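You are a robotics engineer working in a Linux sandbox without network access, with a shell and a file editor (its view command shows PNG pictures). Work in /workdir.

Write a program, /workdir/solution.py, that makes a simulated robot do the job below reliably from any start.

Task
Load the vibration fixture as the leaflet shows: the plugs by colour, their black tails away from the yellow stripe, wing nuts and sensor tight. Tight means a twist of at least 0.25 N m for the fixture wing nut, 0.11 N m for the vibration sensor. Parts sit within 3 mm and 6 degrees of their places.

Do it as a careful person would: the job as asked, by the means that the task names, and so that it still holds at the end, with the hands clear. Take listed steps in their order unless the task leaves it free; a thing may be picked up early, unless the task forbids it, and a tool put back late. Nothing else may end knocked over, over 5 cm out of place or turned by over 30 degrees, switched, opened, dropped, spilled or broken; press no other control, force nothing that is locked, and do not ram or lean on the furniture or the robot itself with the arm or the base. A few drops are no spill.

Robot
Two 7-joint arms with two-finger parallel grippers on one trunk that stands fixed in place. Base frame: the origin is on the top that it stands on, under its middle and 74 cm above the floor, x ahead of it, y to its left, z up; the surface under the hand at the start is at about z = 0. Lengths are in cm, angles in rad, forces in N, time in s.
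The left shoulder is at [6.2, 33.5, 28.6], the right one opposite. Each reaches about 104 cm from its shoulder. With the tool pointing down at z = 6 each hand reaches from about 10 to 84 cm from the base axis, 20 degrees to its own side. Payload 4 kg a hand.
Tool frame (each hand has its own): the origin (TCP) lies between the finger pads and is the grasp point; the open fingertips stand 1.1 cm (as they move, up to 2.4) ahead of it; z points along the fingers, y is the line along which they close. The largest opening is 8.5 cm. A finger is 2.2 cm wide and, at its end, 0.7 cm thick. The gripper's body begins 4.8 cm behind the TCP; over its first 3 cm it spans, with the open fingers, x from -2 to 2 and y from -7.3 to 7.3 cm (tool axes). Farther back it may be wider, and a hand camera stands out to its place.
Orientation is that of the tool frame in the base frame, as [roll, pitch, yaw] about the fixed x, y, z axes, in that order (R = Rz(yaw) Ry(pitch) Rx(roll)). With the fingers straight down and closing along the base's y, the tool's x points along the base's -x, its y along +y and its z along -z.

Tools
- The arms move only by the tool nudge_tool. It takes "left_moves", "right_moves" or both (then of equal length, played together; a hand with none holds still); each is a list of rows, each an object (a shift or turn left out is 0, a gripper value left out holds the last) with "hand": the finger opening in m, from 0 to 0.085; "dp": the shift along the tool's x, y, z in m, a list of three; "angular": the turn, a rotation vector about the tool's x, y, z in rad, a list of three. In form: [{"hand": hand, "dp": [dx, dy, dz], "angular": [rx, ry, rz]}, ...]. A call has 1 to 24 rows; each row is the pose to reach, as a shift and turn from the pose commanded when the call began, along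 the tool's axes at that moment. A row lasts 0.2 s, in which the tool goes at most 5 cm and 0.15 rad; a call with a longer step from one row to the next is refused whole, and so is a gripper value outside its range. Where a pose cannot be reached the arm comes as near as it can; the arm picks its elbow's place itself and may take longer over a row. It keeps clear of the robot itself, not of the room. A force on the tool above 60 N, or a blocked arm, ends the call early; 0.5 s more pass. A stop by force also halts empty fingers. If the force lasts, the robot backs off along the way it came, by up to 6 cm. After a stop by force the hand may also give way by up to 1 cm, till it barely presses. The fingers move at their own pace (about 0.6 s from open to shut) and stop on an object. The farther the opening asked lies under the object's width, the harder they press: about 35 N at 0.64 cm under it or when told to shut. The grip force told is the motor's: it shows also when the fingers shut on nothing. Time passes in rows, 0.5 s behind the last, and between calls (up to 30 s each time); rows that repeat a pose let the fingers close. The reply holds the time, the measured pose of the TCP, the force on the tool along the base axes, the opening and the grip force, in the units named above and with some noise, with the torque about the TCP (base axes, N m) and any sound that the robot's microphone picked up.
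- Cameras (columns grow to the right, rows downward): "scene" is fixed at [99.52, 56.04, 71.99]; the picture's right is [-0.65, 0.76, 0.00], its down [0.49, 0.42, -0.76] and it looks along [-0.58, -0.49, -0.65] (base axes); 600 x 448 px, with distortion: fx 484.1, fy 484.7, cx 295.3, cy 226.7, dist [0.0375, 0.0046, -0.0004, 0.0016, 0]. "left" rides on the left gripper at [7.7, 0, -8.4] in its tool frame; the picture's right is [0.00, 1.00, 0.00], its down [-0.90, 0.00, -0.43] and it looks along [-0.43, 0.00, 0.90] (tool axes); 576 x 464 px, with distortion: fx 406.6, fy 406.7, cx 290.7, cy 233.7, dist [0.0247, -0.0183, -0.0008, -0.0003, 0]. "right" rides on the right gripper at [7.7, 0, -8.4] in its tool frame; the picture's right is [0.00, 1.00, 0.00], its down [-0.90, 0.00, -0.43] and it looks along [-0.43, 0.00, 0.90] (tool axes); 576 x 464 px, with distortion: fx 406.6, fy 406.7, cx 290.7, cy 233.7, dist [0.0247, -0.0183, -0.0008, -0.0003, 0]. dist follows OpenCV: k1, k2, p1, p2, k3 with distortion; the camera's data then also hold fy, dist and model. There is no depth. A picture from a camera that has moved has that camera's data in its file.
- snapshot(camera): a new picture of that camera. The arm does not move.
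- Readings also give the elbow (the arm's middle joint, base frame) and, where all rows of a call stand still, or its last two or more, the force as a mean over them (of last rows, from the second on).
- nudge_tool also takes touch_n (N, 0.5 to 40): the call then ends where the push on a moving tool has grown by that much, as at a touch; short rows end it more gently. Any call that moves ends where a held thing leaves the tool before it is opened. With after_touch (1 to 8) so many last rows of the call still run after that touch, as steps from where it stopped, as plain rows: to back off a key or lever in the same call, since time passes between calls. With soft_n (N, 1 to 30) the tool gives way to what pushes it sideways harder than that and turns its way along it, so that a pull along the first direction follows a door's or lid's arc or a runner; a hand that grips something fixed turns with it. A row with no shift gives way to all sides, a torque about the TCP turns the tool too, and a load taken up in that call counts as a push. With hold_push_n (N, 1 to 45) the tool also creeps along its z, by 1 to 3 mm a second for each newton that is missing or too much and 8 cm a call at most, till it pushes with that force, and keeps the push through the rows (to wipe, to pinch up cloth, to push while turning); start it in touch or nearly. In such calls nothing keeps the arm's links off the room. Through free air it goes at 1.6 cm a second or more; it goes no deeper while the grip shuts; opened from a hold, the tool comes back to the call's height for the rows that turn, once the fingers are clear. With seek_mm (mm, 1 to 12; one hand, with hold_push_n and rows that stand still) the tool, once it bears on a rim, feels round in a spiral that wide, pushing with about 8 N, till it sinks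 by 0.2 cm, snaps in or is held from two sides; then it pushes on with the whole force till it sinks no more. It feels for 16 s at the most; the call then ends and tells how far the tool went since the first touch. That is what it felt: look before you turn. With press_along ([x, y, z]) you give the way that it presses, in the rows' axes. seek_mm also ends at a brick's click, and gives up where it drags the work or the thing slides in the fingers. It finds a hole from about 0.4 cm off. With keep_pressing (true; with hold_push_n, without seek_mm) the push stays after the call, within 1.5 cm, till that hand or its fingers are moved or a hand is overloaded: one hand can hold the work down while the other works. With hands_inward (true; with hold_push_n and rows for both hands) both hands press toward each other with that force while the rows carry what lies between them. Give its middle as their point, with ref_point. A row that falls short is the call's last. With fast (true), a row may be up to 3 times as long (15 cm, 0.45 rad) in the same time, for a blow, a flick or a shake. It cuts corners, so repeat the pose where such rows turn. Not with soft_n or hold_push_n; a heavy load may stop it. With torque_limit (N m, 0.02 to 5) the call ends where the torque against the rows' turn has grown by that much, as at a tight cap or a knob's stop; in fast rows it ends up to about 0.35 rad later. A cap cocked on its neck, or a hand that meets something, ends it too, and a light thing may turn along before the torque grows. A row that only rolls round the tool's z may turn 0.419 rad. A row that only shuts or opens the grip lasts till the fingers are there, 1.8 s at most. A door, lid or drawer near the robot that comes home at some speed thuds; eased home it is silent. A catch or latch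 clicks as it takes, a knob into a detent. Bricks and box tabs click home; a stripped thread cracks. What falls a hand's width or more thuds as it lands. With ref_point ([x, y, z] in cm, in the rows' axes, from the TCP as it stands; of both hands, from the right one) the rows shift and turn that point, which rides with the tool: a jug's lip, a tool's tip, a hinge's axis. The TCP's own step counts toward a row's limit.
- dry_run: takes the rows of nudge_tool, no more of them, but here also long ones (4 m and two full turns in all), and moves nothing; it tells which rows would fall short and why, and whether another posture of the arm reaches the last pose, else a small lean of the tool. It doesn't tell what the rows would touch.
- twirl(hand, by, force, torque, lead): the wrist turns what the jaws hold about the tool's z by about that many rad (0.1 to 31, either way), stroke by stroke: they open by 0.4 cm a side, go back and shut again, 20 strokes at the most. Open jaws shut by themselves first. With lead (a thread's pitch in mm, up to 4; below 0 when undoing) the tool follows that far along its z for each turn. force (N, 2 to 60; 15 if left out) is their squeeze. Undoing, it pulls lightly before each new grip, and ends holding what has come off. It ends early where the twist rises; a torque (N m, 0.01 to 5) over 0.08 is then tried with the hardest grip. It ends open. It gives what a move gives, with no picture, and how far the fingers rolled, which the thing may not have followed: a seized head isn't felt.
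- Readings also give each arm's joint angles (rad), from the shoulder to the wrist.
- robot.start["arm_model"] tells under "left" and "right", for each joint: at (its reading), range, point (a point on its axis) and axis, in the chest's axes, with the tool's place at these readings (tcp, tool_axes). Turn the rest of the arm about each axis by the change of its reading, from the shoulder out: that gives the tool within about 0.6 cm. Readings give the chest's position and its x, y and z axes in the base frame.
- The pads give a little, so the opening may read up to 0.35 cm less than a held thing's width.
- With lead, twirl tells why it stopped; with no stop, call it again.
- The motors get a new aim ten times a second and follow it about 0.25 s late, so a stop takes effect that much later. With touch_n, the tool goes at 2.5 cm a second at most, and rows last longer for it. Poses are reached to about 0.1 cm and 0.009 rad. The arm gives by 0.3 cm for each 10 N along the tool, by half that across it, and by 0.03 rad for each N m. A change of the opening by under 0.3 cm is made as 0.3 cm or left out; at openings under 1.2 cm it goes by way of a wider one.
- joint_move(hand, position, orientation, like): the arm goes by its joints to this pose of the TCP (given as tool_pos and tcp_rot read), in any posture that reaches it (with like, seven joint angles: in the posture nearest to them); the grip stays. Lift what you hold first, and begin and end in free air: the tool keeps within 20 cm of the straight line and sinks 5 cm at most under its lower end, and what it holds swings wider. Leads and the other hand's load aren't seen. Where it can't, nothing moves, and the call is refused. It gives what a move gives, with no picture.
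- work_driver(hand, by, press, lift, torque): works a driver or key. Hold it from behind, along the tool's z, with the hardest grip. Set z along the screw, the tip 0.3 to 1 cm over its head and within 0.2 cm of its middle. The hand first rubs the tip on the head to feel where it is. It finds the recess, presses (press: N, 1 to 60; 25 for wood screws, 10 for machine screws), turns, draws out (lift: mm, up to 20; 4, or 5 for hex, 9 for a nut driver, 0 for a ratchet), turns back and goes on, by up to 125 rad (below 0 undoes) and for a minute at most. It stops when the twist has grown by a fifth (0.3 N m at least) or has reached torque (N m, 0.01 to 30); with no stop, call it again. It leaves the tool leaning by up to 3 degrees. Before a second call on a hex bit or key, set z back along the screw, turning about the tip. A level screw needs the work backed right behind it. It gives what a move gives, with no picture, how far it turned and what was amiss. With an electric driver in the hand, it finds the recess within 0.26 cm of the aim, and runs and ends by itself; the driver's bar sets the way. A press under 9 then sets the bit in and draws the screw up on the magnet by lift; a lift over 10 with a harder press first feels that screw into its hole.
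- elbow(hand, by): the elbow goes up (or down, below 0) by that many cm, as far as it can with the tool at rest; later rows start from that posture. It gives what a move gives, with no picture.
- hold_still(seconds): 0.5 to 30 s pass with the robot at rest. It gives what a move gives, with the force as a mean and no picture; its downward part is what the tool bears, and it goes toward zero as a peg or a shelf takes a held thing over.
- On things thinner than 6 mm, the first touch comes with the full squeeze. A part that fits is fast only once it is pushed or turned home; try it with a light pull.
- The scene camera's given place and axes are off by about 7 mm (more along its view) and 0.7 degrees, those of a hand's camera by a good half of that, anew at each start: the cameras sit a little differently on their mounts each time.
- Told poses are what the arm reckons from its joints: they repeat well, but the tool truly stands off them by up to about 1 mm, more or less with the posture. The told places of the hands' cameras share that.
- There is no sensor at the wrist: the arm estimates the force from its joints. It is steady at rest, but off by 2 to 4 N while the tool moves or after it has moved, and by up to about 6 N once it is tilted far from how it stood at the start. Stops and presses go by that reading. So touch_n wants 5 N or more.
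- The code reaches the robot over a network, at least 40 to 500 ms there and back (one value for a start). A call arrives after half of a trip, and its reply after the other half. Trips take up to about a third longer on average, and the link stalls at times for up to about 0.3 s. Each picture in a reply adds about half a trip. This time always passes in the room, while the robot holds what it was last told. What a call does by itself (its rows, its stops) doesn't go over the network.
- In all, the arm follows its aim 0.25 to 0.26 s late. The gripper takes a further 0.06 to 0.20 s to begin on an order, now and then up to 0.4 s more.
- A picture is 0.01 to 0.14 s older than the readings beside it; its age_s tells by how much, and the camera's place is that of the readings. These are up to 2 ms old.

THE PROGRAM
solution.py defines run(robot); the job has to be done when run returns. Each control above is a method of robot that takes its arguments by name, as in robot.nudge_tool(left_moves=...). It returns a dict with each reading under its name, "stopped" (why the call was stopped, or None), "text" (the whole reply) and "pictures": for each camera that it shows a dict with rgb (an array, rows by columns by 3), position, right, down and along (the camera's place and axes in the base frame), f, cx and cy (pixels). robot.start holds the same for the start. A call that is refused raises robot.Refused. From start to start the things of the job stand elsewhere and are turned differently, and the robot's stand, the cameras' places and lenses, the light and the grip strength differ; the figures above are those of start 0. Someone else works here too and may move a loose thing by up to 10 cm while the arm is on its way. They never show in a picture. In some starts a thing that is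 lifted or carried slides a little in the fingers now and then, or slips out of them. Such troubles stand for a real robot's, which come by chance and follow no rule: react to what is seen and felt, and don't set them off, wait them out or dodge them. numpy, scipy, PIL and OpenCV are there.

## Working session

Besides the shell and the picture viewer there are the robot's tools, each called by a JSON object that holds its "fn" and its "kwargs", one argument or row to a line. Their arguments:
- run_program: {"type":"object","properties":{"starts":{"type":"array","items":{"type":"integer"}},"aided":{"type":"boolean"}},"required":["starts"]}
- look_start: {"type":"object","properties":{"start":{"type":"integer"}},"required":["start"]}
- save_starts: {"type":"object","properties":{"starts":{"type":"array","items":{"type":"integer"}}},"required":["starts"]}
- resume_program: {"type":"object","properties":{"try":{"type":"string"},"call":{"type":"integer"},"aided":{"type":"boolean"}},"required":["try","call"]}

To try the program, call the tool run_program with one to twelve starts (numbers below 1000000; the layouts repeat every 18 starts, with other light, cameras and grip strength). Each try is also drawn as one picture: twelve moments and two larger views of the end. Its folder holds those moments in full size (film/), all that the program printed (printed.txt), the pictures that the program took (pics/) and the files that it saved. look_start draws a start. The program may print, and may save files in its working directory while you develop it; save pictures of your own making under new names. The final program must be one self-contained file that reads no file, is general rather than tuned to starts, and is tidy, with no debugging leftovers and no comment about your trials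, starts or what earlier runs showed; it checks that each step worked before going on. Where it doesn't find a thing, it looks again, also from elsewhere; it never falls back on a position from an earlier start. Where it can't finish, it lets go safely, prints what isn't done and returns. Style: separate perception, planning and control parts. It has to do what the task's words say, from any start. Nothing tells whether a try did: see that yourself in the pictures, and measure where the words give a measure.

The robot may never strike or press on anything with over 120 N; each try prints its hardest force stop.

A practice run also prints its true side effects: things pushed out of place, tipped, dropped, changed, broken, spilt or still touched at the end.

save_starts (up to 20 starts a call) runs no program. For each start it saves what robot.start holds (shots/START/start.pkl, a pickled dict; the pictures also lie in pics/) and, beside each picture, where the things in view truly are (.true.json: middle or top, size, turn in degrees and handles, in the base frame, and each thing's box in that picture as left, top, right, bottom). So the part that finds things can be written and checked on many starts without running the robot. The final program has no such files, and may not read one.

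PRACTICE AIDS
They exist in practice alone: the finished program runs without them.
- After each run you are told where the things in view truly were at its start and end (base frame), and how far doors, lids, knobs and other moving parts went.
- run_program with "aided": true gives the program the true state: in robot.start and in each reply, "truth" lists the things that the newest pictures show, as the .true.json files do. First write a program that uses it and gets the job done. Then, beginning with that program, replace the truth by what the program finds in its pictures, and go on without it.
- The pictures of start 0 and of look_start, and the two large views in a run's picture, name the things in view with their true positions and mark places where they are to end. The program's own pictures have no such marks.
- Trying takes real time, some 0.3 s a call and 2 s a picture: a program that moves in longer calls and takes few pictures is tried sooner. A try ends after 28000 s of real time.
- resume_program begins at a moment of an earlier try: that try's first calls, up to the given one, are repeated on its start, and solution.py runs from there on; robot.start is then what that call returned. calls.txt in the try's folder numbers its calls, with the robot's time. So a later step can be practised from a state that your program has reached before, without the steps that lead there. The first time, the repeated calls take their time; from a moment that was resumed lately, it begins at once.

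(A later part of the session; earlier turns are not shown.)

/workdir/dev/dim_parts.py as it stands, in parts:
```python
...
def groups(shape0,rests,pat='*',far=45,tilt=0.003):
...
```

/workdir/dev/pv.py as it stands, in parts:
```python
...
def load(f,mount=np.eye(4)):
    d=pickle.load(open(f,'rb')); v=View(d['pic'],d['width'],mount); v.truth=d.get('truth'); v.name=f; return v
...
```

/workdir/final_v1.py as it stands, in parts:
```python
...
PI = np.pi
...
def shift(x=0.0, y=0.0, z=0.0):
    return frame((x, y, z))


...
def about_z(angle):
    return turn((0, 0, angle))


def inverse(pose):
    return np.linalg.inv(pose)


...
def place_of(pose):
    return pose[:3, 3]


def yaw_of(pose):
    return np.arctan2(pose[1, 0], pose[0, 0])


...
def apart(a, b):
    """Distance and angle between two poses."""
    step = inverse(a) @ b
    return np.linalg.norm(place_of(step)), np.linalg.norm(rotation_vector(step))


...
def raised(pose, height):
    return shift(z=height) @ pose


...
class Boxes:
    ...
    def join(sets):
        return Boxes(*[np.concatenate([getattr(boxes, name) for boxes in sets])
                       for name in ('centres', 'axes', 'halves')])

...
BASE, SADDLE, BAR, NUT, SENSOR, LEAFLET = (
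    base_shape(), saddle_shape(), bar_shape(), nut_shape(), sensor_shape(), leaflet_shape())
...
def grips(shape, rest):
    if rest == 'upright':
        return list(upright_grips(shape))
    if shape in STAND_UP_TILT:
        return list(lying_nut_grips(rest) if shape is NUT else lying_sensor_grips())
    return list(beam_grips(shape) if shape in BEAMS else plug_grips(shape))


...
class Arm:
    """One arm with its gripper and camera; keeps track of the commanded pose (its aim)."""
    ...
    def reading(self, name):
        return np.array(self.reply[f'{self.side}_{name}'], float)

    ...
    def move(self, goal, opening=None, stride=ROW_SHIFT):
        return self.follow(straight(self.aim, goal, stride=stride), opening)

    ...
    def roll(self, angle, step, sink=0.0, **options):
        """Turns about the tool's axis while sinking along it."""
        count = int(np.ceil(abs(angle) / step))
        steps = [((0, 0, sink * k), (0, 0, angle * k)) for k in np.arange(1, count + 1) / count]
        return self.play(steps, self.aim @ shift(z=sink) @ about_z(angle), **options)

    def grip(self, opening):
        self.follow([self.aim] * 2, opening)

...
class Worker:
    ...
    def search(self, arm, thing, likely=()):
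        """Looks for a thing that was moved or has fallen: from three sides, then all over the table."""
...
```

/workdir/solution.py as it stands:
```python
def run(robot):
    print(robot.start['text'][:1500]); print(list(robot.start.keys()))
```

```bash
cd /workdir && cp final_v1.py solution.py && python - <<'P'
import re,glob,numpy as np,pickle
for d in sorted(glob.glob('runs/02[789]_*')+glob.glob('runs/030_*')):
    rest=[];work=[];elb=0;short=0;jm=0
    for l in open(d+'/log.txt'):
        m=re.search(r'\. ([\d.]+) (\w+) ([lr]) \d+.*?\[([-\d.]+), ([-\d.]+), ([-\d.]+)\] w.* q \[([-\d.]+),',l)
        if not m: continue
        p=np.array(list(map(float,m.groups()[3:6]))); q=float(m.group(7))
        (rest if abs(abs(p[1])-55)<1 and abs(p[2]-42)<1 else work).append((abs(q),m.group(1),m.group(3),p))
        elb+=m.group(2)=='elbow'; jm+=m.group(2)=='joint'
    w=max(work,key=lambda x:x[0])
    print(d[5:],'rest max',max(r[0] for r in rest),'n>1:',sum(r[0]>1 for r in rest),'/',len(rest),' work max',w,'n>1.4',sum(x[0]>1.4 for x in work),'elbow',elb,'jm',jm)
s=pickle.load(open('shots/11/start.pkl','rb')); print(s['arm_model']['left']['range'])
P
```

```text
027_start1 rest max 0.4 n>1: 0 / 4  work max (1.2, '1.3', 'l', array([35.97, 28.61, 42.05])) n>1.4 0 elbow 0 jm 2
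027_start13 rest max 1.4 n>1: 2 / 15  work max (1.6, '674.2', 'l', array([41.2 , 16.26, 12.42])) n>1.4 13 elbow 14 jm 2
027_start15 rest max 1.9 n>1: 3 / 12  work max (1.7, '794.6', 'r', array([28.72, -0.49, 12.45])) n>1.4 38 elbow 11 jm 2
027_start2 rest max 1.9 n>1: 5 / 16  work max (3.1, '578.0', 'l', array([55.37, 16.62, 13.04])) n>1.4 300 elbow 16 jm 2
027_start5 rest max 0.4 n>1: 0 / 4  work max (0.6, '62.6', 'r', array([63.06, -7.41, 39.12])) n>1.4 0 elbow 0 jm 2
027_start7 rest max 1.8 n>1: 5 / 22  work max (1.6, '1006.9', 'l', array([36.81,  1.48, 12.42])) n>1.4 10 elbow 13 jm 2
028_start1 rest max 1.9 n>1: 3 / 16  work max (1.6, '716.9', 'l', array([46.54, 26.9 , 12.54])) n>1.4 5 elbow 9 jm 2
028_start10 rest max 1.8 n>1: 1 / 9  work max (1.6, '671.9', 'l', array([52.21, 22.08, 12.56])) n>1.4 25 elbow 7 jm 2
028_start12 rest max 1.9 n>1: 8 / 17  work max (1.7, '861.4', 'l', array([37.15, -4.88, 10.64])) n>1.4 28 elbow 10 jm 2
028_start16 rest max 1.0 n>1: 0 / 28  work max (1.2, '893.4', 'l', array([39.85, 24.36, 15.98])) n>1.4 0 elbow 12 jm 2
028_start17 rest max 1.9 n>1: 9 / 27  work max (1.7, '795.5', 'l', array([34.75, -1.37, 10.39])) n>1.4 20 elbow 14 jm 6
028_start5 rest max 1.8 n>1: 9 / 17  work max (3.1, '448.7', 'l', array([48.5 , 17.85, 12.46])) n>1.4 244 elbow 17 jm 2
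028_start6 rest max 1.8 n>1: 10 / 20  work max (3.1, '696.9', 'l', array([41.54,  9.37, 13.22])) n>1.4 395 elbow 35 jm 3
028_start9 rest max 1.8 n>1: 4 / 16  work max (1.5, '1148.1', 'r', array([39.32,  4.96, 12.39])) n>1.4 3 elbow 13 jm 2
029_start0 rest max 1.5 n>1: 2 / 16  work max (1.7, '663.5', 'l', array([36.16, 12.14, 12.6 ])) n>1.4 13 elbow 18 jm 2
029_start11 rest max 1.6 n>1: 3 / 13  work max (1.3, '331.7', 'l', array([ 28.63, -10.23,  23.62])) n>1.4 0 elbow 5 jm 2
029_start13 rest max 1.7 n>1: 6 / 18  work max (1.7, '1160.8', 'l', array([41.22, 16.37, 12.59])) n>1.4 46 elbow 21 jm 2
029_start14 rest max 1.7 n>1: 9 / 19  work max (2.0, '510.1', 'l', array([16.84, -0.07, 20.79])) n>1.4 19 elbow 9 jm 3
029_start3 rest max 1.8 n>1: 4 / 16  work max (1.7, '302.4', 'r', array([27.63,  5.58, 21.12])) n>1.4 1 elbow 9 jm 2
029_start4 rest max 1.5 n>1: 2 / 14  work max (1.5, '675.9', 'l', array([69.07, -4.28,  6.33])) n>1.4 1 elbow 5 jm 2
029_start6 rest max 1.4 n>1: 3 / 9  work max (2.9, '358.6', 'l', array([ 8.18, -6.73, 10.98])) n>1.4 44 elbow 8 jm 2
029_start8 rest max 1.7 n>1: 4 / 14  work max (1.5, '616.9', 'l', array([49.74, 24.96, 12.64])) n>1.4 3 elbow 16 jm 2
030_start10 rest max 1.8 n>1: 1 / 11  work max (1.6, '1097.0', 'l', array([50.06, 13.7 , 12.65])) n>1.4 19 elbow 9 jm 2
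030_start12 rest max 1.9 n>1: 8 / 17  work max (1.7, '959.1', 'l', array([36.87, -4.95, 10.66])) n>1.4 20 elbow 15 jm 2
030_start15 rest max 1.9 n>1: 5 / 15  work max (1.8, '296.8', 'l', array([35.08, 14.78, 26.29])) n>1.4 45 elbow 16 jm 3
030_start16 rest max 1.5 n>1: 4 / 18  work max (1.9, '991.6', 'l', array([39.96, 24.29, 12.53])) n>1.4 23 elbow 14 jm 2
030_start2 rest max 1.7 n>1: 2 / 13  work max (1.4, '840.6', 'l', array([55.45, 16.47, 12.7 ])) n>1.4 0 elbow 13 jm 2
030_start6 rest max 1.9 n>1: 12 / 17  work max (3.1, '1074.8', 'l', array([48.99, 25.38, 13.19])) n>1.4 445 elbow 41 jm 2
030_start7 rest max 1.5 n>1: 1 / 24  work max (1.3, '1209.8', 'l', array([35.77, -6.74, 23.55])) n>1.4 0 elbow 13 jm 2
030_start9 rest max 1.9 n>1: 7 / 28  work max (1.4, '1848.6', 'l', array([47.91,  4.93, 12.64])) n>1.4 0 elbow 14 jm 2
[[-3.05433, 3.05433], [-2.19911, 2.19911], [-3.05433, 3.05433], [0.03491, 2.53073], [-3.05433, 3.05433], [-2.04204, 2.04204], [-3.05433, 3.05433]]
```

```bash
cd /workdir && python - <<'P'
import re,glob,pickle
for d in sorted(glob.glob('runs/02[789]_*')+glob.glob('runs/030_*')):
    L=open(d+'/log.txt').read()
    out=[]
    for m in re.finditer(r'mount (left wing|right wing|vibration)(.*?)=> mount True',L,re.S):
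        seg=m.group(0); seg=seg[seg.rfind('  screw_down'):]
        rolls=re.findall(r"torque_limit': (0.25|0.5)\} \[[-\d.]+, [-\d.]+, ([-\d.]+)\]",seg)
        if rolls: out.append(f"{'S' if rolls[0][0]=='0.25' else 'N'}{len(rolls)}")
    T=pickle.load(open(d+'/meta.pkl','rb'))[-1]['truth']
    print(d[5:],out,[(u['centre'][2],u['foot_top_z']) for u in T if 'sensor' in u['name'] or 'bar' in u['name']])
P
for s in 1000 1002 1003 1004 1005 1006 1007 1008 1009 1010 1011; do awk '{if($4=="snapshot"){if(n>12)printf "%d ",n; n=0}else n++} END{print ""}' runs/031_start$s/calls.txt | awk -v s=$s '{print s, $(NF-4),$(NF-3),$(NF-2),$(NF-1),$NF}'; done
cat > solution.py <<'P'
def run(robot):
    print(robot.start['text'][:700])
    for u in robot.start.get('truth',[]):
        if 'sensor' in u['name'] or 'bar' in u['name'] or 'nut' in u['name']: print(u)
P
```

```text
027_start1 [] [(1.0, [0.0, 1.9]), (0.9, [-0.1, 1.9])]
027_start13 ['N13', 'N13'] [(9.6, [8.6, 10.5]), (14.9, [13.3, 16.5])]
027_start15 ['N13', 'N13', 'S6'] [(9.6, [8.6, 10.5]), (11.4, [9.8, 13.0])]
027_start2 ['N13', 'N13', 'S7'] [(9.6, [8.6, 10.5]), (11.4, [9.8, 13.0])]
027_start5 [] [(1.0, [0.0, 1.9]), (0.9, [-0.1, 1.9])]
027_start7 ['N13', 'N13', 'S7'] [(9.6, [8.6, 10.5]), (11.4, [9.8, 13.0])]
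028_start1 ['N13', 'N13', 'S8'] [(9.6, [8.6, 10.5]), (11.4, [9.8, 13.0])]
028_start10 ['N13', 'N13', 'S7'] [(9.6, [8.6, 10.5]), (11.4, [9.8, 13.0])]
028_start12 ['N13', 'N13', 'S6'] [(9.6, [8.6, 10.5]), (11.4, [9.8, 13.0])]
028_start16 [] [(9.6, [8.6, 10.5]), (0.9, [-0.1, 1.9])]
028_start17 ['N13', 'N13', 'S11'] [(9.6, [8.6, 10.5]), (11.4, [9.8, 13.0])]
028_start5 ['N13', 'N13', 'S7'] [(9.6, [8.6, 10.5]), (11.4, [9.8, 13.0])]
028_start6 ['N13', 'N13'] [(9.6, [8.6, 10.5]), (3.0, [1.4, 4.6])]
028_start9 ['N13', 'N13', 'S6'] [(9.6, [8.6, 10.5]), (11.4, [9.8, 13.0])]
029_start0 ['N13', 'N13'] [(9.6, [8.6, 10.5]), (3.0, [1.4, 4.6])]
029_start11 [] [(1.0, [0.0, 1.9]), (0.9, [-0.1, 1.9])]
029_start13 ['N13', 'N13', 'S9'] [(9.6, [8.6, 10.5]), (11.4, [9.8, 13.0])]
029_start14 ['N13'] [(9.6, [8.6, 10.5]), (0.9, [-0.1, 1.9])]
029_start3 ['N13', 'N13', 'S7'] [(9.6, [8.6, 10.5]), (11.4, [9.8, 13.0])]
029_start4 [] [(9.6, [8.6, 10.5]), (0.9, [-0.1, 1.9])]
029_start6 [] [(2.0, [0.0, 4.0]), (0.9, [-0.1, 1.9])]
029_start8 ['N13', 'N13', 'S7'] [(9.6, [8.6, 10.5]), (11.4, [9.8, 13.0])]
030_start10 ['N13', 'N13', 'S10'] [(9.6, [8.6, 10.5]), (11.4, [9.8, 13.0])]
030_start12 ['N13', 'N13', 'S6'] [(9.6, [8.6, 10.5]), (11.4, [9.8, 13.0])]
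030_start15 ['N13', 'N13', 'S6'] [(9.6, [8.6, 10.5]), (11.4, [9.8, 13.0])]
030_start16 ['N13', 'N14', 'S7'] [(9.6, [8.6, 10.5]), (11.4, [9.8, 13.0])]
030_start2 ['N13', 'N13', 'S7'] [(9.6, [8.6, 10.5]), (11.4, [9.8, 13.0])]
030_start6 ['N13', 'N13', 'S7'] [(9.6, [8.6, 10.5]), (11.4, [9.8, 13.0])]
030_start7 [] [(9.6, [8.6, 10.5]), (0.9, [-0.1, 1.9])]
030_start9 ['N13', 'N13', 'S7'] [(9.6, [8.6, 10.5]), (11.4, [9.8, 13.0])]
1002 70 13 72 13 54
1003 72 13 70 44  72 13 70 44
1004 72 14 70 13 40
1005 13 70 70 48  13 70 70 48
1006 72 70 13 35  72 70 13 35
1007 70 15 72 35  70 15 72 35
1008 70 13 70 46  70 13 70 46
1009 13 70 13 14 41
1010 14 74 15 70 40
1011 76 14 70 13 32awk: cmd. line:1: (FILENAME=- FNR=1) fatal: attempt to access field -1
```

{"fn": "resume_program", "kwargs": {
  "try": "031_start1011",
  "call": 606,
  "aided": true
}}

```text
start 1011: the program ran to its end; ended at 1088 s after 0 calls; force stops 0; side effects: vf sensor is still touched; picture: runs/033_start1011/film.png
truly, at the start (base frame, cm): fixture base middle [51.9, 7.4, 5.7], turned 170.0 degrees; plug saddle middle [70.3, 27.4, 1.8], turned -28.0 degrees; blue field plug middle [36.0, 8.1, 1.4], turned 178.0 degrees; orange field plug middle [37.7, 22.4, 1.4], turned -66.0 degrees; grey field plug middle [26.1, 8.7, 1.4], turned 42.0 degrees; plug saddle middle [76.7, 6.1, 1.8], turned -130.0 degrees; grey field plug middle [31.1, -15.9, 1.4], turned -153.0 degrees; blue field plug middle [16.0, 9.9, 1.4], turned -150.0 degrees; orange field plug middle [36.7, -5.2, 1.4], turned 172.0 degrees; clamp bar middle [80.8, -10.5, 1.0], turned -166.0 degrees; fixture wing nut middle [61.0, -5.3, 0.9], turned -137.0 degrees; fixture wing nut middle [59.1, -12.7, 0.9], turned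 53.0 degrees; vibration sensor middle [48.1, -8.5, 0.9], turned 10.0 degrees; leaflet middle [60.6, -26.9, 13.3], turned -179.0 degrees; patch chart middle [47.0, -50.1, 13.3], turned 0.0 degrees
truly, at the end (base frame, cm): fixture base middle [51.9, 7.4, 5.7], turned 170.0 degrees; plug saddle middle [51.8, 7.4, 3.2], turned -10.0 degrees; blue field plug middle [51.8, 6.3, 7.2], turned 169.0 degrees; orange field plug middle [47.3, 7.1, 7.2], turned 169.0 degrees; grey field plug middle [47.1, 7.0, 3.6], turned 170.0 degrees; plug saddle middle [52.0, 7.5, 6.8], turned 170.0 degrees; grey field plug middle [56.3, 5.5, 7.2], turned 169.0 degrees; blue field plug middle [56.2, 5.4, 3.6], turned 170.0 degrees; orange field plug middle [51.6, 6.2, 3.6], turned 170.0 degrees; clamp bar middle [51.9, 7.5, 9.6], turned 170.0 degrees; fixture wing nut middle [60.6, 5.9, 10.9], turned -7.0 degrees; fixture wing nut middle [43.2, 9.0, 10.9], turned 11.0 degrees; vibration sensor middle [51.9, 7.5, 11.5], turned 107.0 degrees; leaflet middle [60.6, -26.9, 13.3], turned -179.0 degrees; patch chart middle [47.0, -50.1, 13.3], turned 0.0 degrees
time_s: 1088.2
left_tool_pos: [51.87, 7.42, 12.71]
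left_tcp_rot: [-3.133, -0.005, 0.306]
left_wrist_force: [1.0, -0.6, -1.5]
left_moment: [0.39, 0.11, -0.13]
left_width: 1.89
left_gripper_force: 29.6
left_joint angles: [0.967, 0.791, 0.81, 1.503, -0.6, 1.112, -0.34]
left_elbow: [23.8, 8.59, 57.9]
right_tool_pos: [30.04, -54.97, 41.98]
right_tcp_rot: [-3.138, -0.002, -0.726]
right_wrist_force: [-0.2, 2.1, -0.7]
right_moment: [-0.33, 0.09, -0.02]
right_width: 8.51
right_gripper_force: 0.1
right_joint angles: [-0.267, 0.016, 0.496, 1.484, -0.012, 1.642, 0.037]
right_elbow: [6.79, -33.9, 70.61]
left joints allow a turn about the tool's z of: [4.538, -3.142]
chest position: [-0.02, 0.0, 28.58]
ch
{'name': 'clamp bar', 'centre': [51.9, 7.5, 9.6], 'size': [20.0, 3.2, 1.9], 'yaw': 170.0, 'tilt': 0, 'foot_top_z': [8.6, 10.5]}
{'name': 'fixture wing nut', 'centre': [60.6, 5.9, 10.9], 'size': [3.9, 1.7, 2.0], 'yaw': -7.0, 'tilt': 0, 'foot_top_z': [9.8, 11.9]}
{'name': 'fixture wing nut', 'centre': [43.2, 9.0, 10.9], 'size': [3.9, 1.7, 2.0], 'yaw': 11.0, 'tilt': 0, 'foot_top_z': [9.8, 11.9]}
{'name': 'vibration sensor', 'centre': [51.9, 7.5, 11.5], 'size': [1.9, 2.2, 3.2], 'yaw': 107.0, 'tilt': 0, 'foot_top_z': [9.9, 13.1]}
```

```bash
cd /workdir && cat > solution.py <<'P'
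def run(robot):
    print('STOP', robot.start['stopped'], '|', robot.start['text'][700:])
    def show(r, tag): print(tag, r['left_tool_pos'], r['left_tcp_rot'][2], r['left_width'], r['left_wrist_force'], r['left_moment'], (r['stopped'] or '')[:80])
    def truth():
        r = robot.snapshot(camera='scene')
        print([(u['centre'], u['yaw'], u['foot_top_z']) for u in r['truth'] if 'sensor' in u['name']])
    show(robot.nudge_tool(left_moves=[{'hand': 0.033}] * 2), 'open'); truth()
    show(robot.nudge_tool(left_moves=[{'hand': 0.0}] * 2), 'shut')
    for k in range(8):
        r = robot.nudge_tool(left_moves=[{'angular': [0, 0, 0.05 * i]} for i in range(1, 3)]); show(r, k)
    truth()
P
```

```text
(no output)
```

{"fn": "resume_program", "kwargs": {
  "try": "031_start1011",
  "call": 606,
  "aided": true
}}

```text
start 1011: the program ran to its end; ended at 1100 s after 12 calls; force stops 0; side effects: vf sensor is still touched; picture: runs/034_start1011/film.png
truly, at the start (base frame, cm): fixture base middle [51.9, 7.4, 5.7], turned 170.0 degrees; plug saddle middle [70.3, 27.4, 1.8], turned -28.0 degrees; blue field plug middle [36.0, 8.1, 1.4], turned 178.0 degrees; orange field plug middle [37.7, 22.4, 1.4], turned -66.0 degrees; grey field plug middle [26.1, 8.7, 1.4], turned 42.0 degrees; plug saddle middle [76.7, 6.1, 1.8], turned -130.0 degrees; grey field plug middle [31.1, -15.9, 1.4], turned -153.0 degrees; blue field plug middle [16.0, 9.9, 1.4], turned -150.0 degrees; orange field plug middle [36.7, -5.2, 1.4], turned 172.0 degrees; clamp bar middle [80.8, -10.5, 1.0], turned -166.0 degrees; fixture wing nut middle [61.0, -5.3, 0.9], turned -137.0 degrees; fixture wing nut middle [59.1, -12.7, 0.9], turned 53.0 degrees; vibration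 sensor middle [48.1, -8.5, 0.9], turned 10.0 degrees; leaflet middle [60.6, -26.9, 13.3], turned -179.0 degrees; patch chart middle [47.0, -50.1, 13.3], turned 0.0 degrees
truly, at the end (base frame, cm): fixture base middle [51.9, 7.4, 5.7], turned 170.0 degrees; plug saddle middle [51.8, 7.4, 3.2], turned -10.0 degrees; blue field plug middle [51.8, 6.3, 7.2], turned 169.0 degrees; orange field plug middle [47.3, 7.1, 7.2], turned 169.0 degrees; grey field plug middle [47.1, 7.0, 3.6], turned 170.0 degrees; plug saddle middle [52.0, 7.5, 6.8], turned 170.0 degrees; grey field plug middle [56.3, 5.5, 7.2], turned 169.0 degrees; blue field plug middle [56.2, 5.4, 3.6], turned 170.0 degrees; orange field plug middle [51.6, 6.2, 3.6], turned 170.0 degrees; clamp bar middle [51.9, 7.5, 9.6], turned 170.0 degrees; fixture wing nut middle [60.6, 5.9, 10.9], turned -7.0 degrees; fixture wing nut middle [43.2, 9.0, 10.9], turned 11.0 degrees; vibration sensor middle [51.9, 7.5, 11.5], turned 61.0 degrees; leaflet middle [60.6, -26.9, 13.3], turned -179.0 degrees; patch chart middle [47.0, -50.1, 13.3], turned 0.0 degrees
STOP stopped in row 5 (left hand): the torque grew by the amount asked; the commanded pose is now the measured one | est axes: [[1.0, 0.0, 0.0], [0.0, 1.0, 0.0], [0.0, 0.0, 1.0]]
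stopped in row 5 (left hand): the torque grew by the amount asked; the commanded pose is now the measured one
open [51.86, 7.42, 12.71] 0.306 3.33 [0.9, -0.3, -1.6] [0.4, 0.11, -0.1] 
[([51.9, 7.5, 11.5], 107.0, [9.9, 13.1])]
shut [51.87, 7.42, 12.71] 0.306 1.89 [0.6, -0.6, -1.6] [0.41, 0.07, -0.1] 
0 [51.87, 7.42, 12.71] 0.206 1.89 [-1.2, 1.0, -2.6] [0.09, -0.26, 0.0] 
1 [51.86, 7.43, 12.7] 0.106 1.89 [-0.7, 0.3, -1.7] [0.07, -0.19, -0.09] 
2 [51.86, 7.43, 12.7] 0.005 1.89 [0.6, 1.5, -1.6] [-0.08, -0.03, -0.1] 
3 [51.86, 7.43, 12.7] -0.094 1.89 [1.4, 0.5, -0.3] [0.15, 0.11, -0.02] 
4 [51.86, 7.43, 12.7] -0.195 1.89 [0.3, -0.3, 0.0] [0.32, -0.05, -0.04] 
5 [51.86, 7.43, 12.7] -0.298 1.89 [1.0, 0.4, -0.2] [0.12, -0.11, -0.16] 
6 [51.86, 7.44, 12.7] -0.392 1.89 [0.4, 0.8, -1.6] [0.12, -0.09, -0.22] 
7 [51.85, 7.44, 12.69] -0.497 1.89 [0.4, 0.8, -0.1] [0.07, -0.03, -0.05] 
[([51.9, 7.5, 11.5], 61.0, [9.9, 13.1])]
```

```bash
cd /workdir && cp final_v1.py solution.py && python - <<'P'
import re,glob,pickle
for d in sorted(glob.glob('runs/02[0-9]_*/log.txt')+glob.glob('runs/030_*/log.txt')):
    L=open(d).read().split('\n'); 
    for i,l in enumerate(L):
        if 'proves_tight' in l and '=>' not in l:
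            rows=[x for x in L[i-1:i+7] if x.strip().startswith('. ')][:5]
            if '0.25' not in rows[0].split('}')[0]: continue
            res=[x for x in L[i:i+7] if '=> proves' in x][0].split()[-1]
            def f(x):
                m=re.search(r' w ([\d.]+) .*Mz ([-\d.]+)',x); r=re.search(r'row (\d+)',x); e=re.search(r'e \[.*?\] \[.*, ([-\d.]+)\]',x)
                return f"w{m.group(1)} M{float(m.group(2)):+.2f}"+(f" r{r.group(1)}" if r else '')
            print(d[5:-8].ljust(12),' | '.join(map(f,rows)),res)
P
```

```text
027_start15  w1.93 M+0.22 r16 | w3.32 M+0.13 | w1.93 M+0.13 | w1.93 M+0.13 r3 | w3.32 M+0.12 True
027_start2   w1.93 M+0.18 r2 | w3.32 M+0.08 | w1.93 M+0.11 | w1.93 M+0.26 r2 | w3.35 M+0.15 True
027_start7   w1.92 M+0.19 r2 | w3.33 M-0.12 | w1.92 M+0.04 | w1.92 M+0.04 r2 | w3.33 M-0.08 True
028_start1   w1.87 M+0.13 r3 | w3.31 M+0.09 | w1.87 M+0.08 | w1.87 M-0.06 | w1.87 M-0.13 False
028_start1   w1.91 M-0.07 r3 | w3.31 M-0.09 | w1.91 M-0.08 | w1.91 M-0.04 | w1.87 M-0.18 r13 False
028_start1   w1.87 M-0.18 r13 | w3.31 M-0.09 | w1.91 M-0.06 | w1.87 M-0.12 r3 | w3.31 M-0.03 True
028_start10  w1.94 M+0.19 r2 | w3.31 M+0.02 | w1.98 M+0.15 | w2.09 M+0.15 r4 | w3.27 M+0.09 True
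028_start12  w1.89 M-0.13 r16 | w3.31 M+0.08 | w1.91 M+0.06 | w1.89 M-0.15 r3 | w3.31 M+0.01 True
028_start17  w1.87 M+0.15 r5 | w3.31 M+0.17 | w1.87 M+0.16 | w1.87 M+0.00 | w1.87 M+0.10 False
028_start17  w1.91 M+0.20 r2 | w3.31 M+0.12 | w1.91 M+0.37 | w2.2 M+0.26 | w1.94 M+0.18 r5 False
028_start17  w1.94 M+0.18 r5 | w3.28 M+0.03 | w1.94 M+0.28 | w2.2 M+0.27 | w1.91 M+0.11 False
028_start17  w1.91 M+0.08 r2 | w3.31 M-0.04 | w1.91 M+0.05 | w1.94 M+0.19 r2 | w3.28 M+0.08 True
028_start5   w1.89 M-0.11 r2 | w3.33 M-0.10 | w1.89 M-0.10 | w1.89 M-0.14 | w1.89 M-0.12 False
028_start5   w1.89 M-0.16 r16 | w3.33 M+0.01 | w1.92 M+0.01 | w1.95 M+0.01 r7 | w3.27 M-0.12 True
028_start9   w1.86 M-0.01 r16 | w3.31 M+0.13 | w1.86 M+0.12 | w1.94 M+0.03 r4 | w3.34 M+0.12 True
029_start13  w1.89 M+0.39 r3 | w3.31 M+0.37 | w1.89 M+0.39 | w1.89 M+0.18 | w1.89 M+0.30 r3 False
029_start13  w1.89 M+0.30 r3 | w3.31 M+0.30 | w1.89 M+0.29 | w1.89 M+0.34 | w1.89 M+0.16 False
029_start13  w1.91 M+0.26 r2 | w3.31 M+0.22 | w1.91 M+0.25 | w1.91 M+0.52 r2 | w3.31 M+0.48 True
029_start3   w1.98 M+0.24 r2 | w3.34 M+0.02 | w1.98 M+0.27 | w1.98 M+0.32 r2 | w3.23 M+0.07 True
029_start8   w1.92 M+0.09 r2 | w3.35 M-0.05 | w1.96 M+0.03 | w2.0 M-0.02 r3 | w3.31 M-0.07 True
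030_start10  w1.94 M+0.06 r2 | w3.31 M-0.05 | w1.94 M+0.07 | w2.2 M+0.00 | w1.98 M+0.17 r5 False
030_start10  w1.98 M+0.17 r5 | w3.27 M+0.01 | w1.98 M+0.14 | w2.2 M+0.18 | w1.94 M-0.06 False
030_start10  w1.94 M+0.00 r2 | w3.31 M-0.05 | w1.94 M+0.01 | w1.94 M+0.15 r2 | w3.23 M-0.01 True
030_start12  w1.89 M-0.03 r16 | w3.31 M+0.11 | w1.89 M+0.10 | w1.91 M+0.14 r3 | w3.31 M+0.13 True
030_start15  w1.88 M-0.22 r16 | w3.32 M-0.03 | w1.93 M-0.04 | w1.93 M-0.09 r3 | w3.32 M-0.03 True
030_start16  w1.89 M-0.05 r7 | w3.32 M+0.00 | w1.89 M-0.01 | w1.89 M-0.09 | w1.91 M-0.23 r8 False
030_start16  w1.91 M-0.23 r8 | w3.32 M-0.07 | w1.89 M-0.07 | w1.91 M+0.02 r3 | w3.32 M-0.02 True
030_start2   w1.93 M+0.27 r2 | w3.32 M+0.18 | w1.93 M+0.31 | w1.93 M+0.26 r2 | w3.35 M+0.14 True
030_start6   w1.87 M+0.18 r3 | w3.32 M+0.19 | w1.87 M+0.18 | w1.87 M+0.20 | w1.87 M+0.14 False
030_start6   w1.87 M-0.07 r16 | w3.32 M+0.04 | w1.87 M+0.05 | w1.87 M-0.03 r3 | w3.32 M+0.09 True
030_start9   w1.98 M+0.20 r2 | w3.27 M+0.14 | w1.98 M+0.22 | w2.05 M+0.33 r3 | w3.34 M+0.33 True
```

```bash
cd /workdir && python - <<'P'
import re,glob,pickle
for d in sorted(glob.glob('runs/02[789]_*/log.txt')+glob.glob('runs/030_*/log.txt')):
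    L=open(d).read().split('\n'); 
    for i,l in enumerate(L):
        if 'proves_tight' in l and '=>' not in l:
            rows=[x for x in L[i-1:i+7] if x.strip().startswith('. ')][:5]
            if '0.25' in rows[0].split('}')[0]: continue
            res=[x for x in L[i:i+7] if '=> proves' in x][0].split()[-1]
            def f(x):
                m=re.search(r' w ([\d.]+) .*Mz ([-\d.]+)',x); r=re.search(r'row (\d+)',x)
                return float(m.group(1)),float(m.group(2)),(r.group(1) if r else '-')
            a=list(map(f,rows))
            print(d[5:-8].ljust(12),f'stroke w{a[0][0]} r{a[0][2]} held {a[0][1]-a[1][1]:+.2f} | regrip w{a[2][0]} {a[2][1]-a[1][1]:+.2f} | proof w{a[3][0]} r{a[3][2]} held {a[3][1]-a[4][1]:+.2f}',res[0])
P
sed -n '/screw_down/,+12p' runs/030_start2/log.txt | head -14 | cut -c1-200
```

```text
027_start13  stroke w1.56 r6 held -0.05 | regrip w1.56 -0.07 | proof w1.63 r3 held +0.01 T
027_start13  stroke w1.61 r7 held +0.09 | regrip w1.61 +0.08 | proof w1.63 r3 held +0.16 T
027_start15  stroke w1.59 r7 held +0.06 | regrip w1.59 +0.02 | proof w1.64 r4 held +0.14 T
027_start15  stroke w1.59 r7 held +0.04 | regrip w1.59 +0.09 | proof w1.64 r3 held +0.08 T
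027_start2   stroke w1.59 r5 held +0.03 | regrip w1.59 +0.08 | proof w1.64 r3 held +0.12 T
027_start2   stroke w1.59 r7 held +0.04 | regrip w1.59 +0.10 | proof w1.64 r3 held +0.29 T
027_start7   stroke w1.56 r4 held -0.05 | regrip w1.56 -0.01 | proof w1.63 r6 held +0.07 T
027_start7   stroke w1.6 r6 held +0.08 | regrip w1.6 +0.07 | proof w1.63 r3 held +0.06 T
028_start1   stroke w1.6 r6 held +0.06 | regrip w1.6 +0.03 | proof w1.64 r3 held +0.09 T
028_start1   stroke w1.6 r6 held +0.06 | regrip w1.6 +0.07 | proof w1.64 r3 held +0.16 T
028_start10  stroke w1.6 r6 held +0.06 | regrip w1.6 +0.09 | proof w1.63 r4 held +0.09 T
028_start10  stroke w1.6 r5 held +0.05 | regrip w1.6 +0.08 | proof w1.63 r4 held +0.16 T
028_start12  stroke w1.61 r6 held +0.08 | regrip w1.61 +0.06 | proof w1.63 r4 held +0.04 T
028_start12  stroke w1.61 r5 held +0.06 | regrip w1.61 +0.13 | proof w1.63 r4 held +0.12 T
028_start17  stroke w1.58 r7 held +0.07 | regrip w1.58 +0.05 | proof w1.66 r4 held +0.18 T
028_start17  stroke w1.55 r6 held -0.12 | regrip w1.55 +0.04 | proof w1.66 r4 held +0.16 T
028_start5   stroke w1.59 r6 held +0.03 | regrip w1.59 +0.03 | proof w1.65 r3 held +0.03 T
028_start5   stroke w1.59 r7 held +0.05 | regrip w1.59 +0.11 | proof w1.65 r3 held +0.10 T
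028_start6   stroke w1.61 r6 held +0.05 | regrip w1.61 +0.16 | proof w1.61 r3 held +0.08 T
028_start6   stroke w1.56 r3 held -0.12 | regrip w1.56 -0.04 | proof w1.65 r9 held +0.19 T
028_start9   stroke w1.6 r6 held +0.03 | regrip w1.6 +0.05 | proof w1.63 r3 held +0.22 T
028_start9   stroke w1.63 r6 held +0.07 | regrip w1.63 +0.15 | proof w1.67 r3 held +0.13 T
029_start0   stroke w1.61 r6 held +0.02 | regrip w1.61 +0.01 | proof w1.64 r3 held +0.11 T
029_start0   stroke w1.61 r6 held -0.02 | regrip w1.56 +0.05 | proof w1.61 r3 held +0.14 T
029_start13  stroke w1.61 r7 held -0.07 | regrip w1.61 +0.03 | proof w1.61 r3 held +0.10 T
029_start13  stroke w1.61 r6 held +0.02 | regrip w1.61 +0.18 | proof w1.63 r3 held +0.10 T
029_start14  stroke w1.6 r7 held +0.01 | regrip w1.6 +0.03 | proof w1.63 r3 held +0.15 T
029_start3   stroke w1.6 r6 held +0.04 | regrip w1.6 +0.03 | proof w1.63 r3 held +0.11 T
029_start3   stroke w1.6 r6 held +0.05 | regrip w1.6 +0.11 | proof w1.63 r3 held +0.06 T
029_start8   stroke w1.64 r7 held +0.01 | regrip w1.64 +0.08 | proof w1.64 r3 held +0.03 T
029_start8   stroke w1.64 r6 held +0.02 | regrip w1.64 +0.06 | proof w1.64 r3 held +0.06 T
030_start10  stroke w1.6 r7 held +0.03 | regrip w1.6 +0.07 | proof w1.63 r3 held +0.11 T
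030_start10  stroke w1.6 r6 held +0.07 | regrip w1.6 +0.08 | proof w1.63 r3 held +0.22 T
030_start12  stroke w1.61 r6 held -0.02 | regrip w1.61 +0.12 | proof w1.63 r4 held +0.18 T
030_start12  stroke w1.61 r6 held +0.08 | regrip w1.61 +0.11 | proof w1.63 r4 held +0.09 T
030_start15  stroke w1.59 r6 held -0.01 | regrip w1.59 -0.01 | proof w1.64 r3 held +0.12 T
030_start15  stroke w1.59 r7 held +0.03 | regrip w1.59 +0.07 | proof w1.64 r3 held +0.12 T
030_start16  stroke w1.6 r5 held +0.07 | regrip w1.6 +0.13 | proof w1.64 r5 held +0.21 T
030_start16  stroke w1.68 r8 held +0.01 | regrip w1.68 +0.00 | proof w1.68 r- held +0.06 F
030_start16  stroke w1.6 r6 held +0.08 | regrip w1.6 +0.07 | proof w1.64 r3 held +0.11 T
030_start2   stroke w1.59 r6 held +0.01 | regrip w1.59 +0.05 | proof w1.64 r3 held +0.15 T
030_start2   stroke w1.59 r5 held -0.01 | regrip w1.59 +0.09 | proof w1.64 r3 held +0.10 T
030_start6   stroke w1.61 r6 held +0.00 | regrip w1.61 +0.07 | proof w1.65 r3 held +0.09 T
030_start6   stroke w1.61 r6 held +0.12 | regrip w1.61 +0.08 | proof w1.65 r3 held +0.05 T
030_start9   stroke w1.6 r4 held +0.03 | regrip w1.6 +0.08 | proof w1.63 r8 held +0.04 T
030_start9   stroke w1.6 r6 held -0.10 | regrip w1.6 +0.02 | proof w1.67 r3 held +0.19 T
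  screw_down left [55.38, 16.55, 9.82] 3.14
    . 731.0 nudge l 1  [55.37, 16.51, 13.23] w 1.68 F [2.6, -0.5, -3.4] Mz 0.3 q [0.4, -0.3, -1.4]  e [-0.02, -0.0, -0.1] [-2.0, -4.0, -5.0]
    . 734.2 nudge l 8 {'torque_limit': 0.5} [55.49, 16.71, 13.18] w 1.68 F [0.1, 2.3, -4.2] Mz 0.24 q [-1.1, 0.9, 0.9]  e [0.1, 0.2, -0.09] [-1.0, -3.0, -7.0]
    . 736.5 nudge l 2 h4.6  [55.49, 16.71, 13.18] w 4.6 F [1.5, -0.8, -0.1] Mz 0.19 q [-1.1, 0.9, 0.9]  e [0.1, 0.2, -0.09] [-3.0, -3.0, -7.0]
    . 740.1 nudge l 8  [55.41, 16.54, 13.25] w 4.6 F [1.4, 0.1, -0.9] Mz 0.13 q [1.2, -0.9, -0.9]  e [0.02, 0.03, -0.02] [-3.0, -5.0, -5.0]
    . 741.0 nudge l 1  [55.41, 16.55, 13.25] w 4.6 F [1.4, 0.1, -0.8] Mz 0.13 q [1.2, -0.9, -0.9]  e [0.04, 0.04, -0.02] [-3.0, -5.0, -5.0]
    . 742.5 nudge l 2 h0.0  [55.39, 16.55, 13.24] w 1.68 F [0.8, -0.2, -0.7] Mz 0.13 q [1.2, -0.9, -0.9]  e [0.02, 0.04, -0.03] [-2.0, -3.0, -5.0]
    . 745.3 nudge l 8 {'torque_limit': 0.5} [55.43, 16.65, 13.23] w 1.68 F [0.4, -1.1, -0.4] Mz 0.14 q [-1.1, 0.9, 0.9]  e [0.06, 0.14, 0.03] [2.0, -6.0, -5.0]
    . 746.8 nudge l 2 h4.6  [55.44, 16.65, 13.23] w 4.6 F [2.3, 0.4, -0.9] Mz 0.11 q [-1.1, 0.9, 0.9]  e [0.07, 0.14, 0.03] [-2.0, 3.0, -4.0]
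    . 749.7 nudge l 8  [55.44, 16.5, 13.27] w 4.6 F [1.7, 0.4, 0.1] Mz 0.19 q [1.2, -0.9, -0.9]  e [0.07, -0.01, 0.07] [-1.0, -3.0, 2.0]
    . 750.6 nudge l 1  [55.45, 16.57, 13.25] w 4.6 F [1.6, 0.9, 0.1] Mz 0.18 q [1.2, -0.9, -0.9]  e [0.08, 0.06, 0.05] [-0.0, -1.0, -1.0]
    . 752.0 nudge l 2 h0.0  [55.42, 16.59, 13.25] w 1.68 F [-0.1, 1.0, 0.3] Mz 0.18 q [1.2, -0.9, -0.9]  e [0.05, 0.08, 0.05] [-0.0, -0.0, -1.0]
    . 754.9 nudge l 8 {'torque_limit': 0.5} [55.44, 16.59, 13.24] w 1.68 F [-0.6, -0.7, 0.9] Mz 0.19 q [-1.1, 0.9, 0.9]  e [0.07, 0.08, 0.1] [-1.0, -3.0, -7.0]
  => screw_down True
```

```bash
cd /workdir && python - <<'P'
src=open('final_v1.py').read()
open('solution.py','w').write(src+'''

def run(robot):
    arm = Arm(robot, 'left')
    def true(word, near=None):
        T = [u for u in arm.reply.get('truth', []) if word in u['name']]
        u = min(T, key=lambda u: np.linalg.norm(np.array(u['centre'][:2]) - place_of(arm.aim)[:2]))
        return u
    def mz(): return arm.reading('moment')[2]
    def trial(word, delta, opening, step=0.05):
        arm.grip(0); w0, m0 = arm.width, mz()
        arm.roll(delta, step); w1, m1, y1, f = arm.width, mz(), true(word)['yaw'], arm.reading('gripper_force')
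        arm.grip(opening); m2 = mz(); u = true(word)
        print(f'{word} d{delta:+.2f} w {w0:.2f}->{w1:.2f} F{f:.0f} twist {m1 - m2:+.2f} yaw {y1} {u["yaw"]} z {u["foot_top_z"][0]} toolyaw {np.degrees(yaw_of(arm.pose)):.0f}')
        return w1
    arm.grip(3.3)
    robot.snapshot(camera='scene')
    for stroke in range(5):
        for k in range(6):
            w = trial('sensor', PI / 6, 3.3, 0.1) if stroke else (arm.grip(0), arm.roll(PI / 6, 0.3), 0)[2]
            if w > 1.97: break
        if w > 1.97: break
        arm.grip(3.3); arm.roll(-PI, 0.4)
    def align(word, period, extra):
        off = np.radians(true(word)['yaw'] + extra) - yaw_of(arm.pose)
        off = (off + period / 2) % period - period / 2
        arm.roll(-off + 1e-4, 0.3)
    for delta in (0.03, 0.06, 0.1, 0.15, 0.2, 0.3, 0.45, 0.1, -0.03, -0.06, -0.1, -0.15, -0.2, -0.3):
        align('sensor', PI / 3, 30); trial('sensor', delta, 3.3)
    arm.move(raised(arm.aim, 6), 4.6)
    nut = min([u for u in arm.reply['truth'] if 'nut' in u['name']], key=lambda u: u['centre'][0])
    goal = shift(*nut['centre'][:2], 9.82) @ about_z(np.radians(nut['yaw'])) @ inverse(grips(NUT, 'upright')[0].holds)
    goal = min((goal, goal @ about_z(PI)), key=lambda g: apart(g, arm.aim)[1])
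    arm.move(raised(goal, 6)); arm.move(goal, stride=1.0)
    for delta in (0.02, 0.04, 0.06, 0.1, 0.15, 0.2, 0.25, 0.3, 0.35, 0.4, -0.04, -0.1, -0.2, -0.3, -0.4):
        align('nut', PI, 0); trial('nut', delta, 4.6)
''')
P
```

```text
(no output)
```

{"fn": "resume_program", "kwargs": {
  "try": "031_start1011",
  "call": 606,
  "aided": true
}}

```text
start 1011: the program ran to its end; ended at 1286 s after 153 calls; force stops 0; side effects: none; picture: runs/035_start1011/film.png
truly, at the start (base frame, cm): fixture base middle [51.9, 7.4, 5.7], turned 170.0 degrees; plug saddle middle [70.3, 27.4, 1.8], turned -28.0 degrees; blue field plug middle [36.0, 8.1, 1.4], turned 178.0 degrees; orange field plug middle [37.7, 22.4, 1.4], turned -66.0 degrees; grey field plug middle [26.1, 8.7, 1.4], turned 42.0 degrees; plug saddle middle [76.7, 6.1, 1.8], turned -130.0 degrees; grey field plug middle [31.1, -15.9, 1.4], turned -153.0 degrees; blue field plug middle [16.0, 9.9, 1.4], turned -150.0 degrees; orange field plug middle [36.7, -5.2, 1.4], turned 172.0 degrees; clamp bar middle [80.8, -10.5, 1.0], turned -166.0 degrees; fixture wing nut middle [61.0, -5.3, 0.9], turned -137.0 degrees; fixture wing nut middle [59.1, -12.7, 0.9], turned 53.0 degrees; vibration sensor middle [48.1, -8.5, 0.9], turned 10.0 degrees; leaflet middle [60.6, -26.9, 13.3], turned -179.0 degrees; patch chart middle [47.0, -50.1, 13.3], turned 0.0 degrees
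truly, at the end (base frame, cm): fixture base middle [51.9, 7.4, 5.7], turned 170.0 degrees; plug saddle middle [51.8, 7.4, 3.2], turned -10.0 degrees; blue field plug middle [51.8, 6.3, 7.2], turned 169.0 degrees; orange field plug middle [47.3, 7.2, 7.2], turned 169.0 degrees; grey field plug middle [47.1, 7.0, 3.6], turned 170.0 degrees; plug saddle middle [52.0, 7.5, 6.8], turned 170.0 degrees; grey field plug middle [56.3, 5.5, 7.2], turned 169.0 degrees; blue field plug middle [56.2, 5.4, 3.6], turned 170.0 degrees; orange field plug middle [51.6, 6.2, 3.6], turned 170.0 degrees; clamp bar middle [51.9, 7.5, 9.6], turned 170.0 degrees; fixture wing nut middle [60.6, 5.9, 10.9], turned -7.0 degrees; fixture wing nut middle [43.2, 9.0, 10.9], turned 11.0 degrees; vibration sensor middle [51.9, 7.5, 11.5], turned -174.0 degrees; leaflet middle [60.6, -26.9, 13.3], turned -179.0 degrees; patch chart middle [47.0, -50.1, 13.3], turned 0.0 degrees
.0 z 9.9 toolyaw -43
sensor d+0.52 w 1.89->1.89 F38 twist +0.00 yaw -162.0 -162.0 z 9.9 toolyaw -72
sensor d+0.52 w 1.89->1.89 F38 twist +0.01 yaw 168.0 168.0 z 9.9 toolyaw -102
sensor d+0.52 w 1.89->1.92 F38 twist +0.42 yaw 140.0 140.0 z 9.8 toolyaw -133
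sensor d+0.52 w 1.92->2.21 F38 twist +0.13 yaw 140.0 140.0 z 9.8 toolyaw -163
sensor d+0.03 w 1.89->1.92 F37 twist +0.35 yaw 140.0 140.0 z 9.8 toolyaw 168
sensor d+0.06 w 1.89->1.92 F37 twist +0.51 yaw 140.0 140.0 z 9.8 toolyaw 167
sensor d+0.10 w 1.89->1.95 F38 twist +0.65 yaw 140.0 140.0 z 9.8 toolyaw 164
sensor d+0.15 w 1.89->2.05 F38 twist +0.46 yaw 140.0 140.0 z 9.8 toolyaw 161
sensor d+0.20 w 1.89->2.05 F38 twist +0.56 yaw 140.0 140.0 z 9.8 toolyaw 158
sensor d+0.30 w 1.89->2.11 F38 twist +0.34 yaw 140.0 140.0 z 9.8 toolyaw 153
sensor d+0.45 w 1.89->2.18 F38 twist +0.27 yaw 140.0 140.0 z 9.8 toolyaw 144
sensor d+0.10 w 1.92->1.95 F37 twist +0.60 yaw 140.0 140.0 z 9.8 toolyaw 164
sensor d-0.03 w 1.89->1.89 F38 twist -0.19 yaw 141.0 141.0 z 9.8 toolyaw 172
sensor d-0.06 w 1.89->1.89 F38 twist -0.17 yaw 144.0 144.0 z 9.8 toolyaw 175
sensor d-0.10 w 1.89->1.89 F37 twist -0.17 yaw 149.0 149.0 z 9.8 toolyaw 180
sensor d-0.15 w 1.89->1.89 F38 twist -0.09 yaw 157.0 157.0 z 9.9 toolyaw -173
sensor d-0.20 w 1.89->1.89 F38 twist +0.00 yaw 168.0 168.0 z 9.9 toolyaw -161
sensor d-0.30 w 1.89->1.89 F38 twist +0.01 yaw -174.0 -174.0 z 9.9 toolyaw -145
nut d+0.02 w 1.66->1.66 F38 twist +0.14 yaw -7.0 -7.0 z 9.8 toolyaw 172
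nut d+0.04 w 1.66->1.66 F38 twist +0.12 yaw -7.0 -7.0 z 9.8 toolyaw 171
nut d+0.06 w 1.66->1.66 F38 twist +0.12 yaw -7.0 -7.0 z 9.8 toolyaw 169
nut d+0.10 w 1.66->1.66 F38 twist +0.08 yaw -7.0 -7.0 z 9.8 toolyaw 167
nut d+0.15 w 1.66->1.66 F38 twist -0.02 yaw -7.0 -7.0 z 9.8 toolyaw 164
nut d+0.20 w 1.66->1.66 F38 twist -0.02 yaw -7.0 -7.0 z 9.8 toolyaw 162
nut d+0.25 w 1.66->1.63 F38 twist +0.00 yaw -7.0 -7.0 z 9.8 toolyaw 158
nut d+0.30 w 1.66->1.63 F38 twist -0.03 yaw -7.0 -7.0 z 9.8 toolyaw 156
nut d+0.35 w 1.66->1.60 F37 twist -0.03 yaw -7.0 -7.0 z 9.8 toolyaw 153
nut d+0.40 w 1.66->1.57 F38 twist +0.23 yaw -7.0 -7.0 z 9.8 toolyaw 150
nut d-0.04 w 1.66->1.66 F38 twist -0.09 yaw -7.0 -7.0 z 9.8 toolyaw 175
nut d-0.10 w 1.66->1.66 F37 twist -0.08 yaw -7.0 -7.0 z 9.8 toolyaw 179
nut d-0.20 w 1.66->1.63 F38 twist +0.04 yaw -7.0 -7.0 z 9.8 toolyaw -175
nut d-0.30 w 1.66->1.60 F38 twist +0.04 yaw -7.0 -7.0 z 9.8 toolyaw -170
nut d-0.40 w 1.66->1.57 F38 twist -0.16 yaw -7.0 -7.0 z 9.8 toolyaw -164
```

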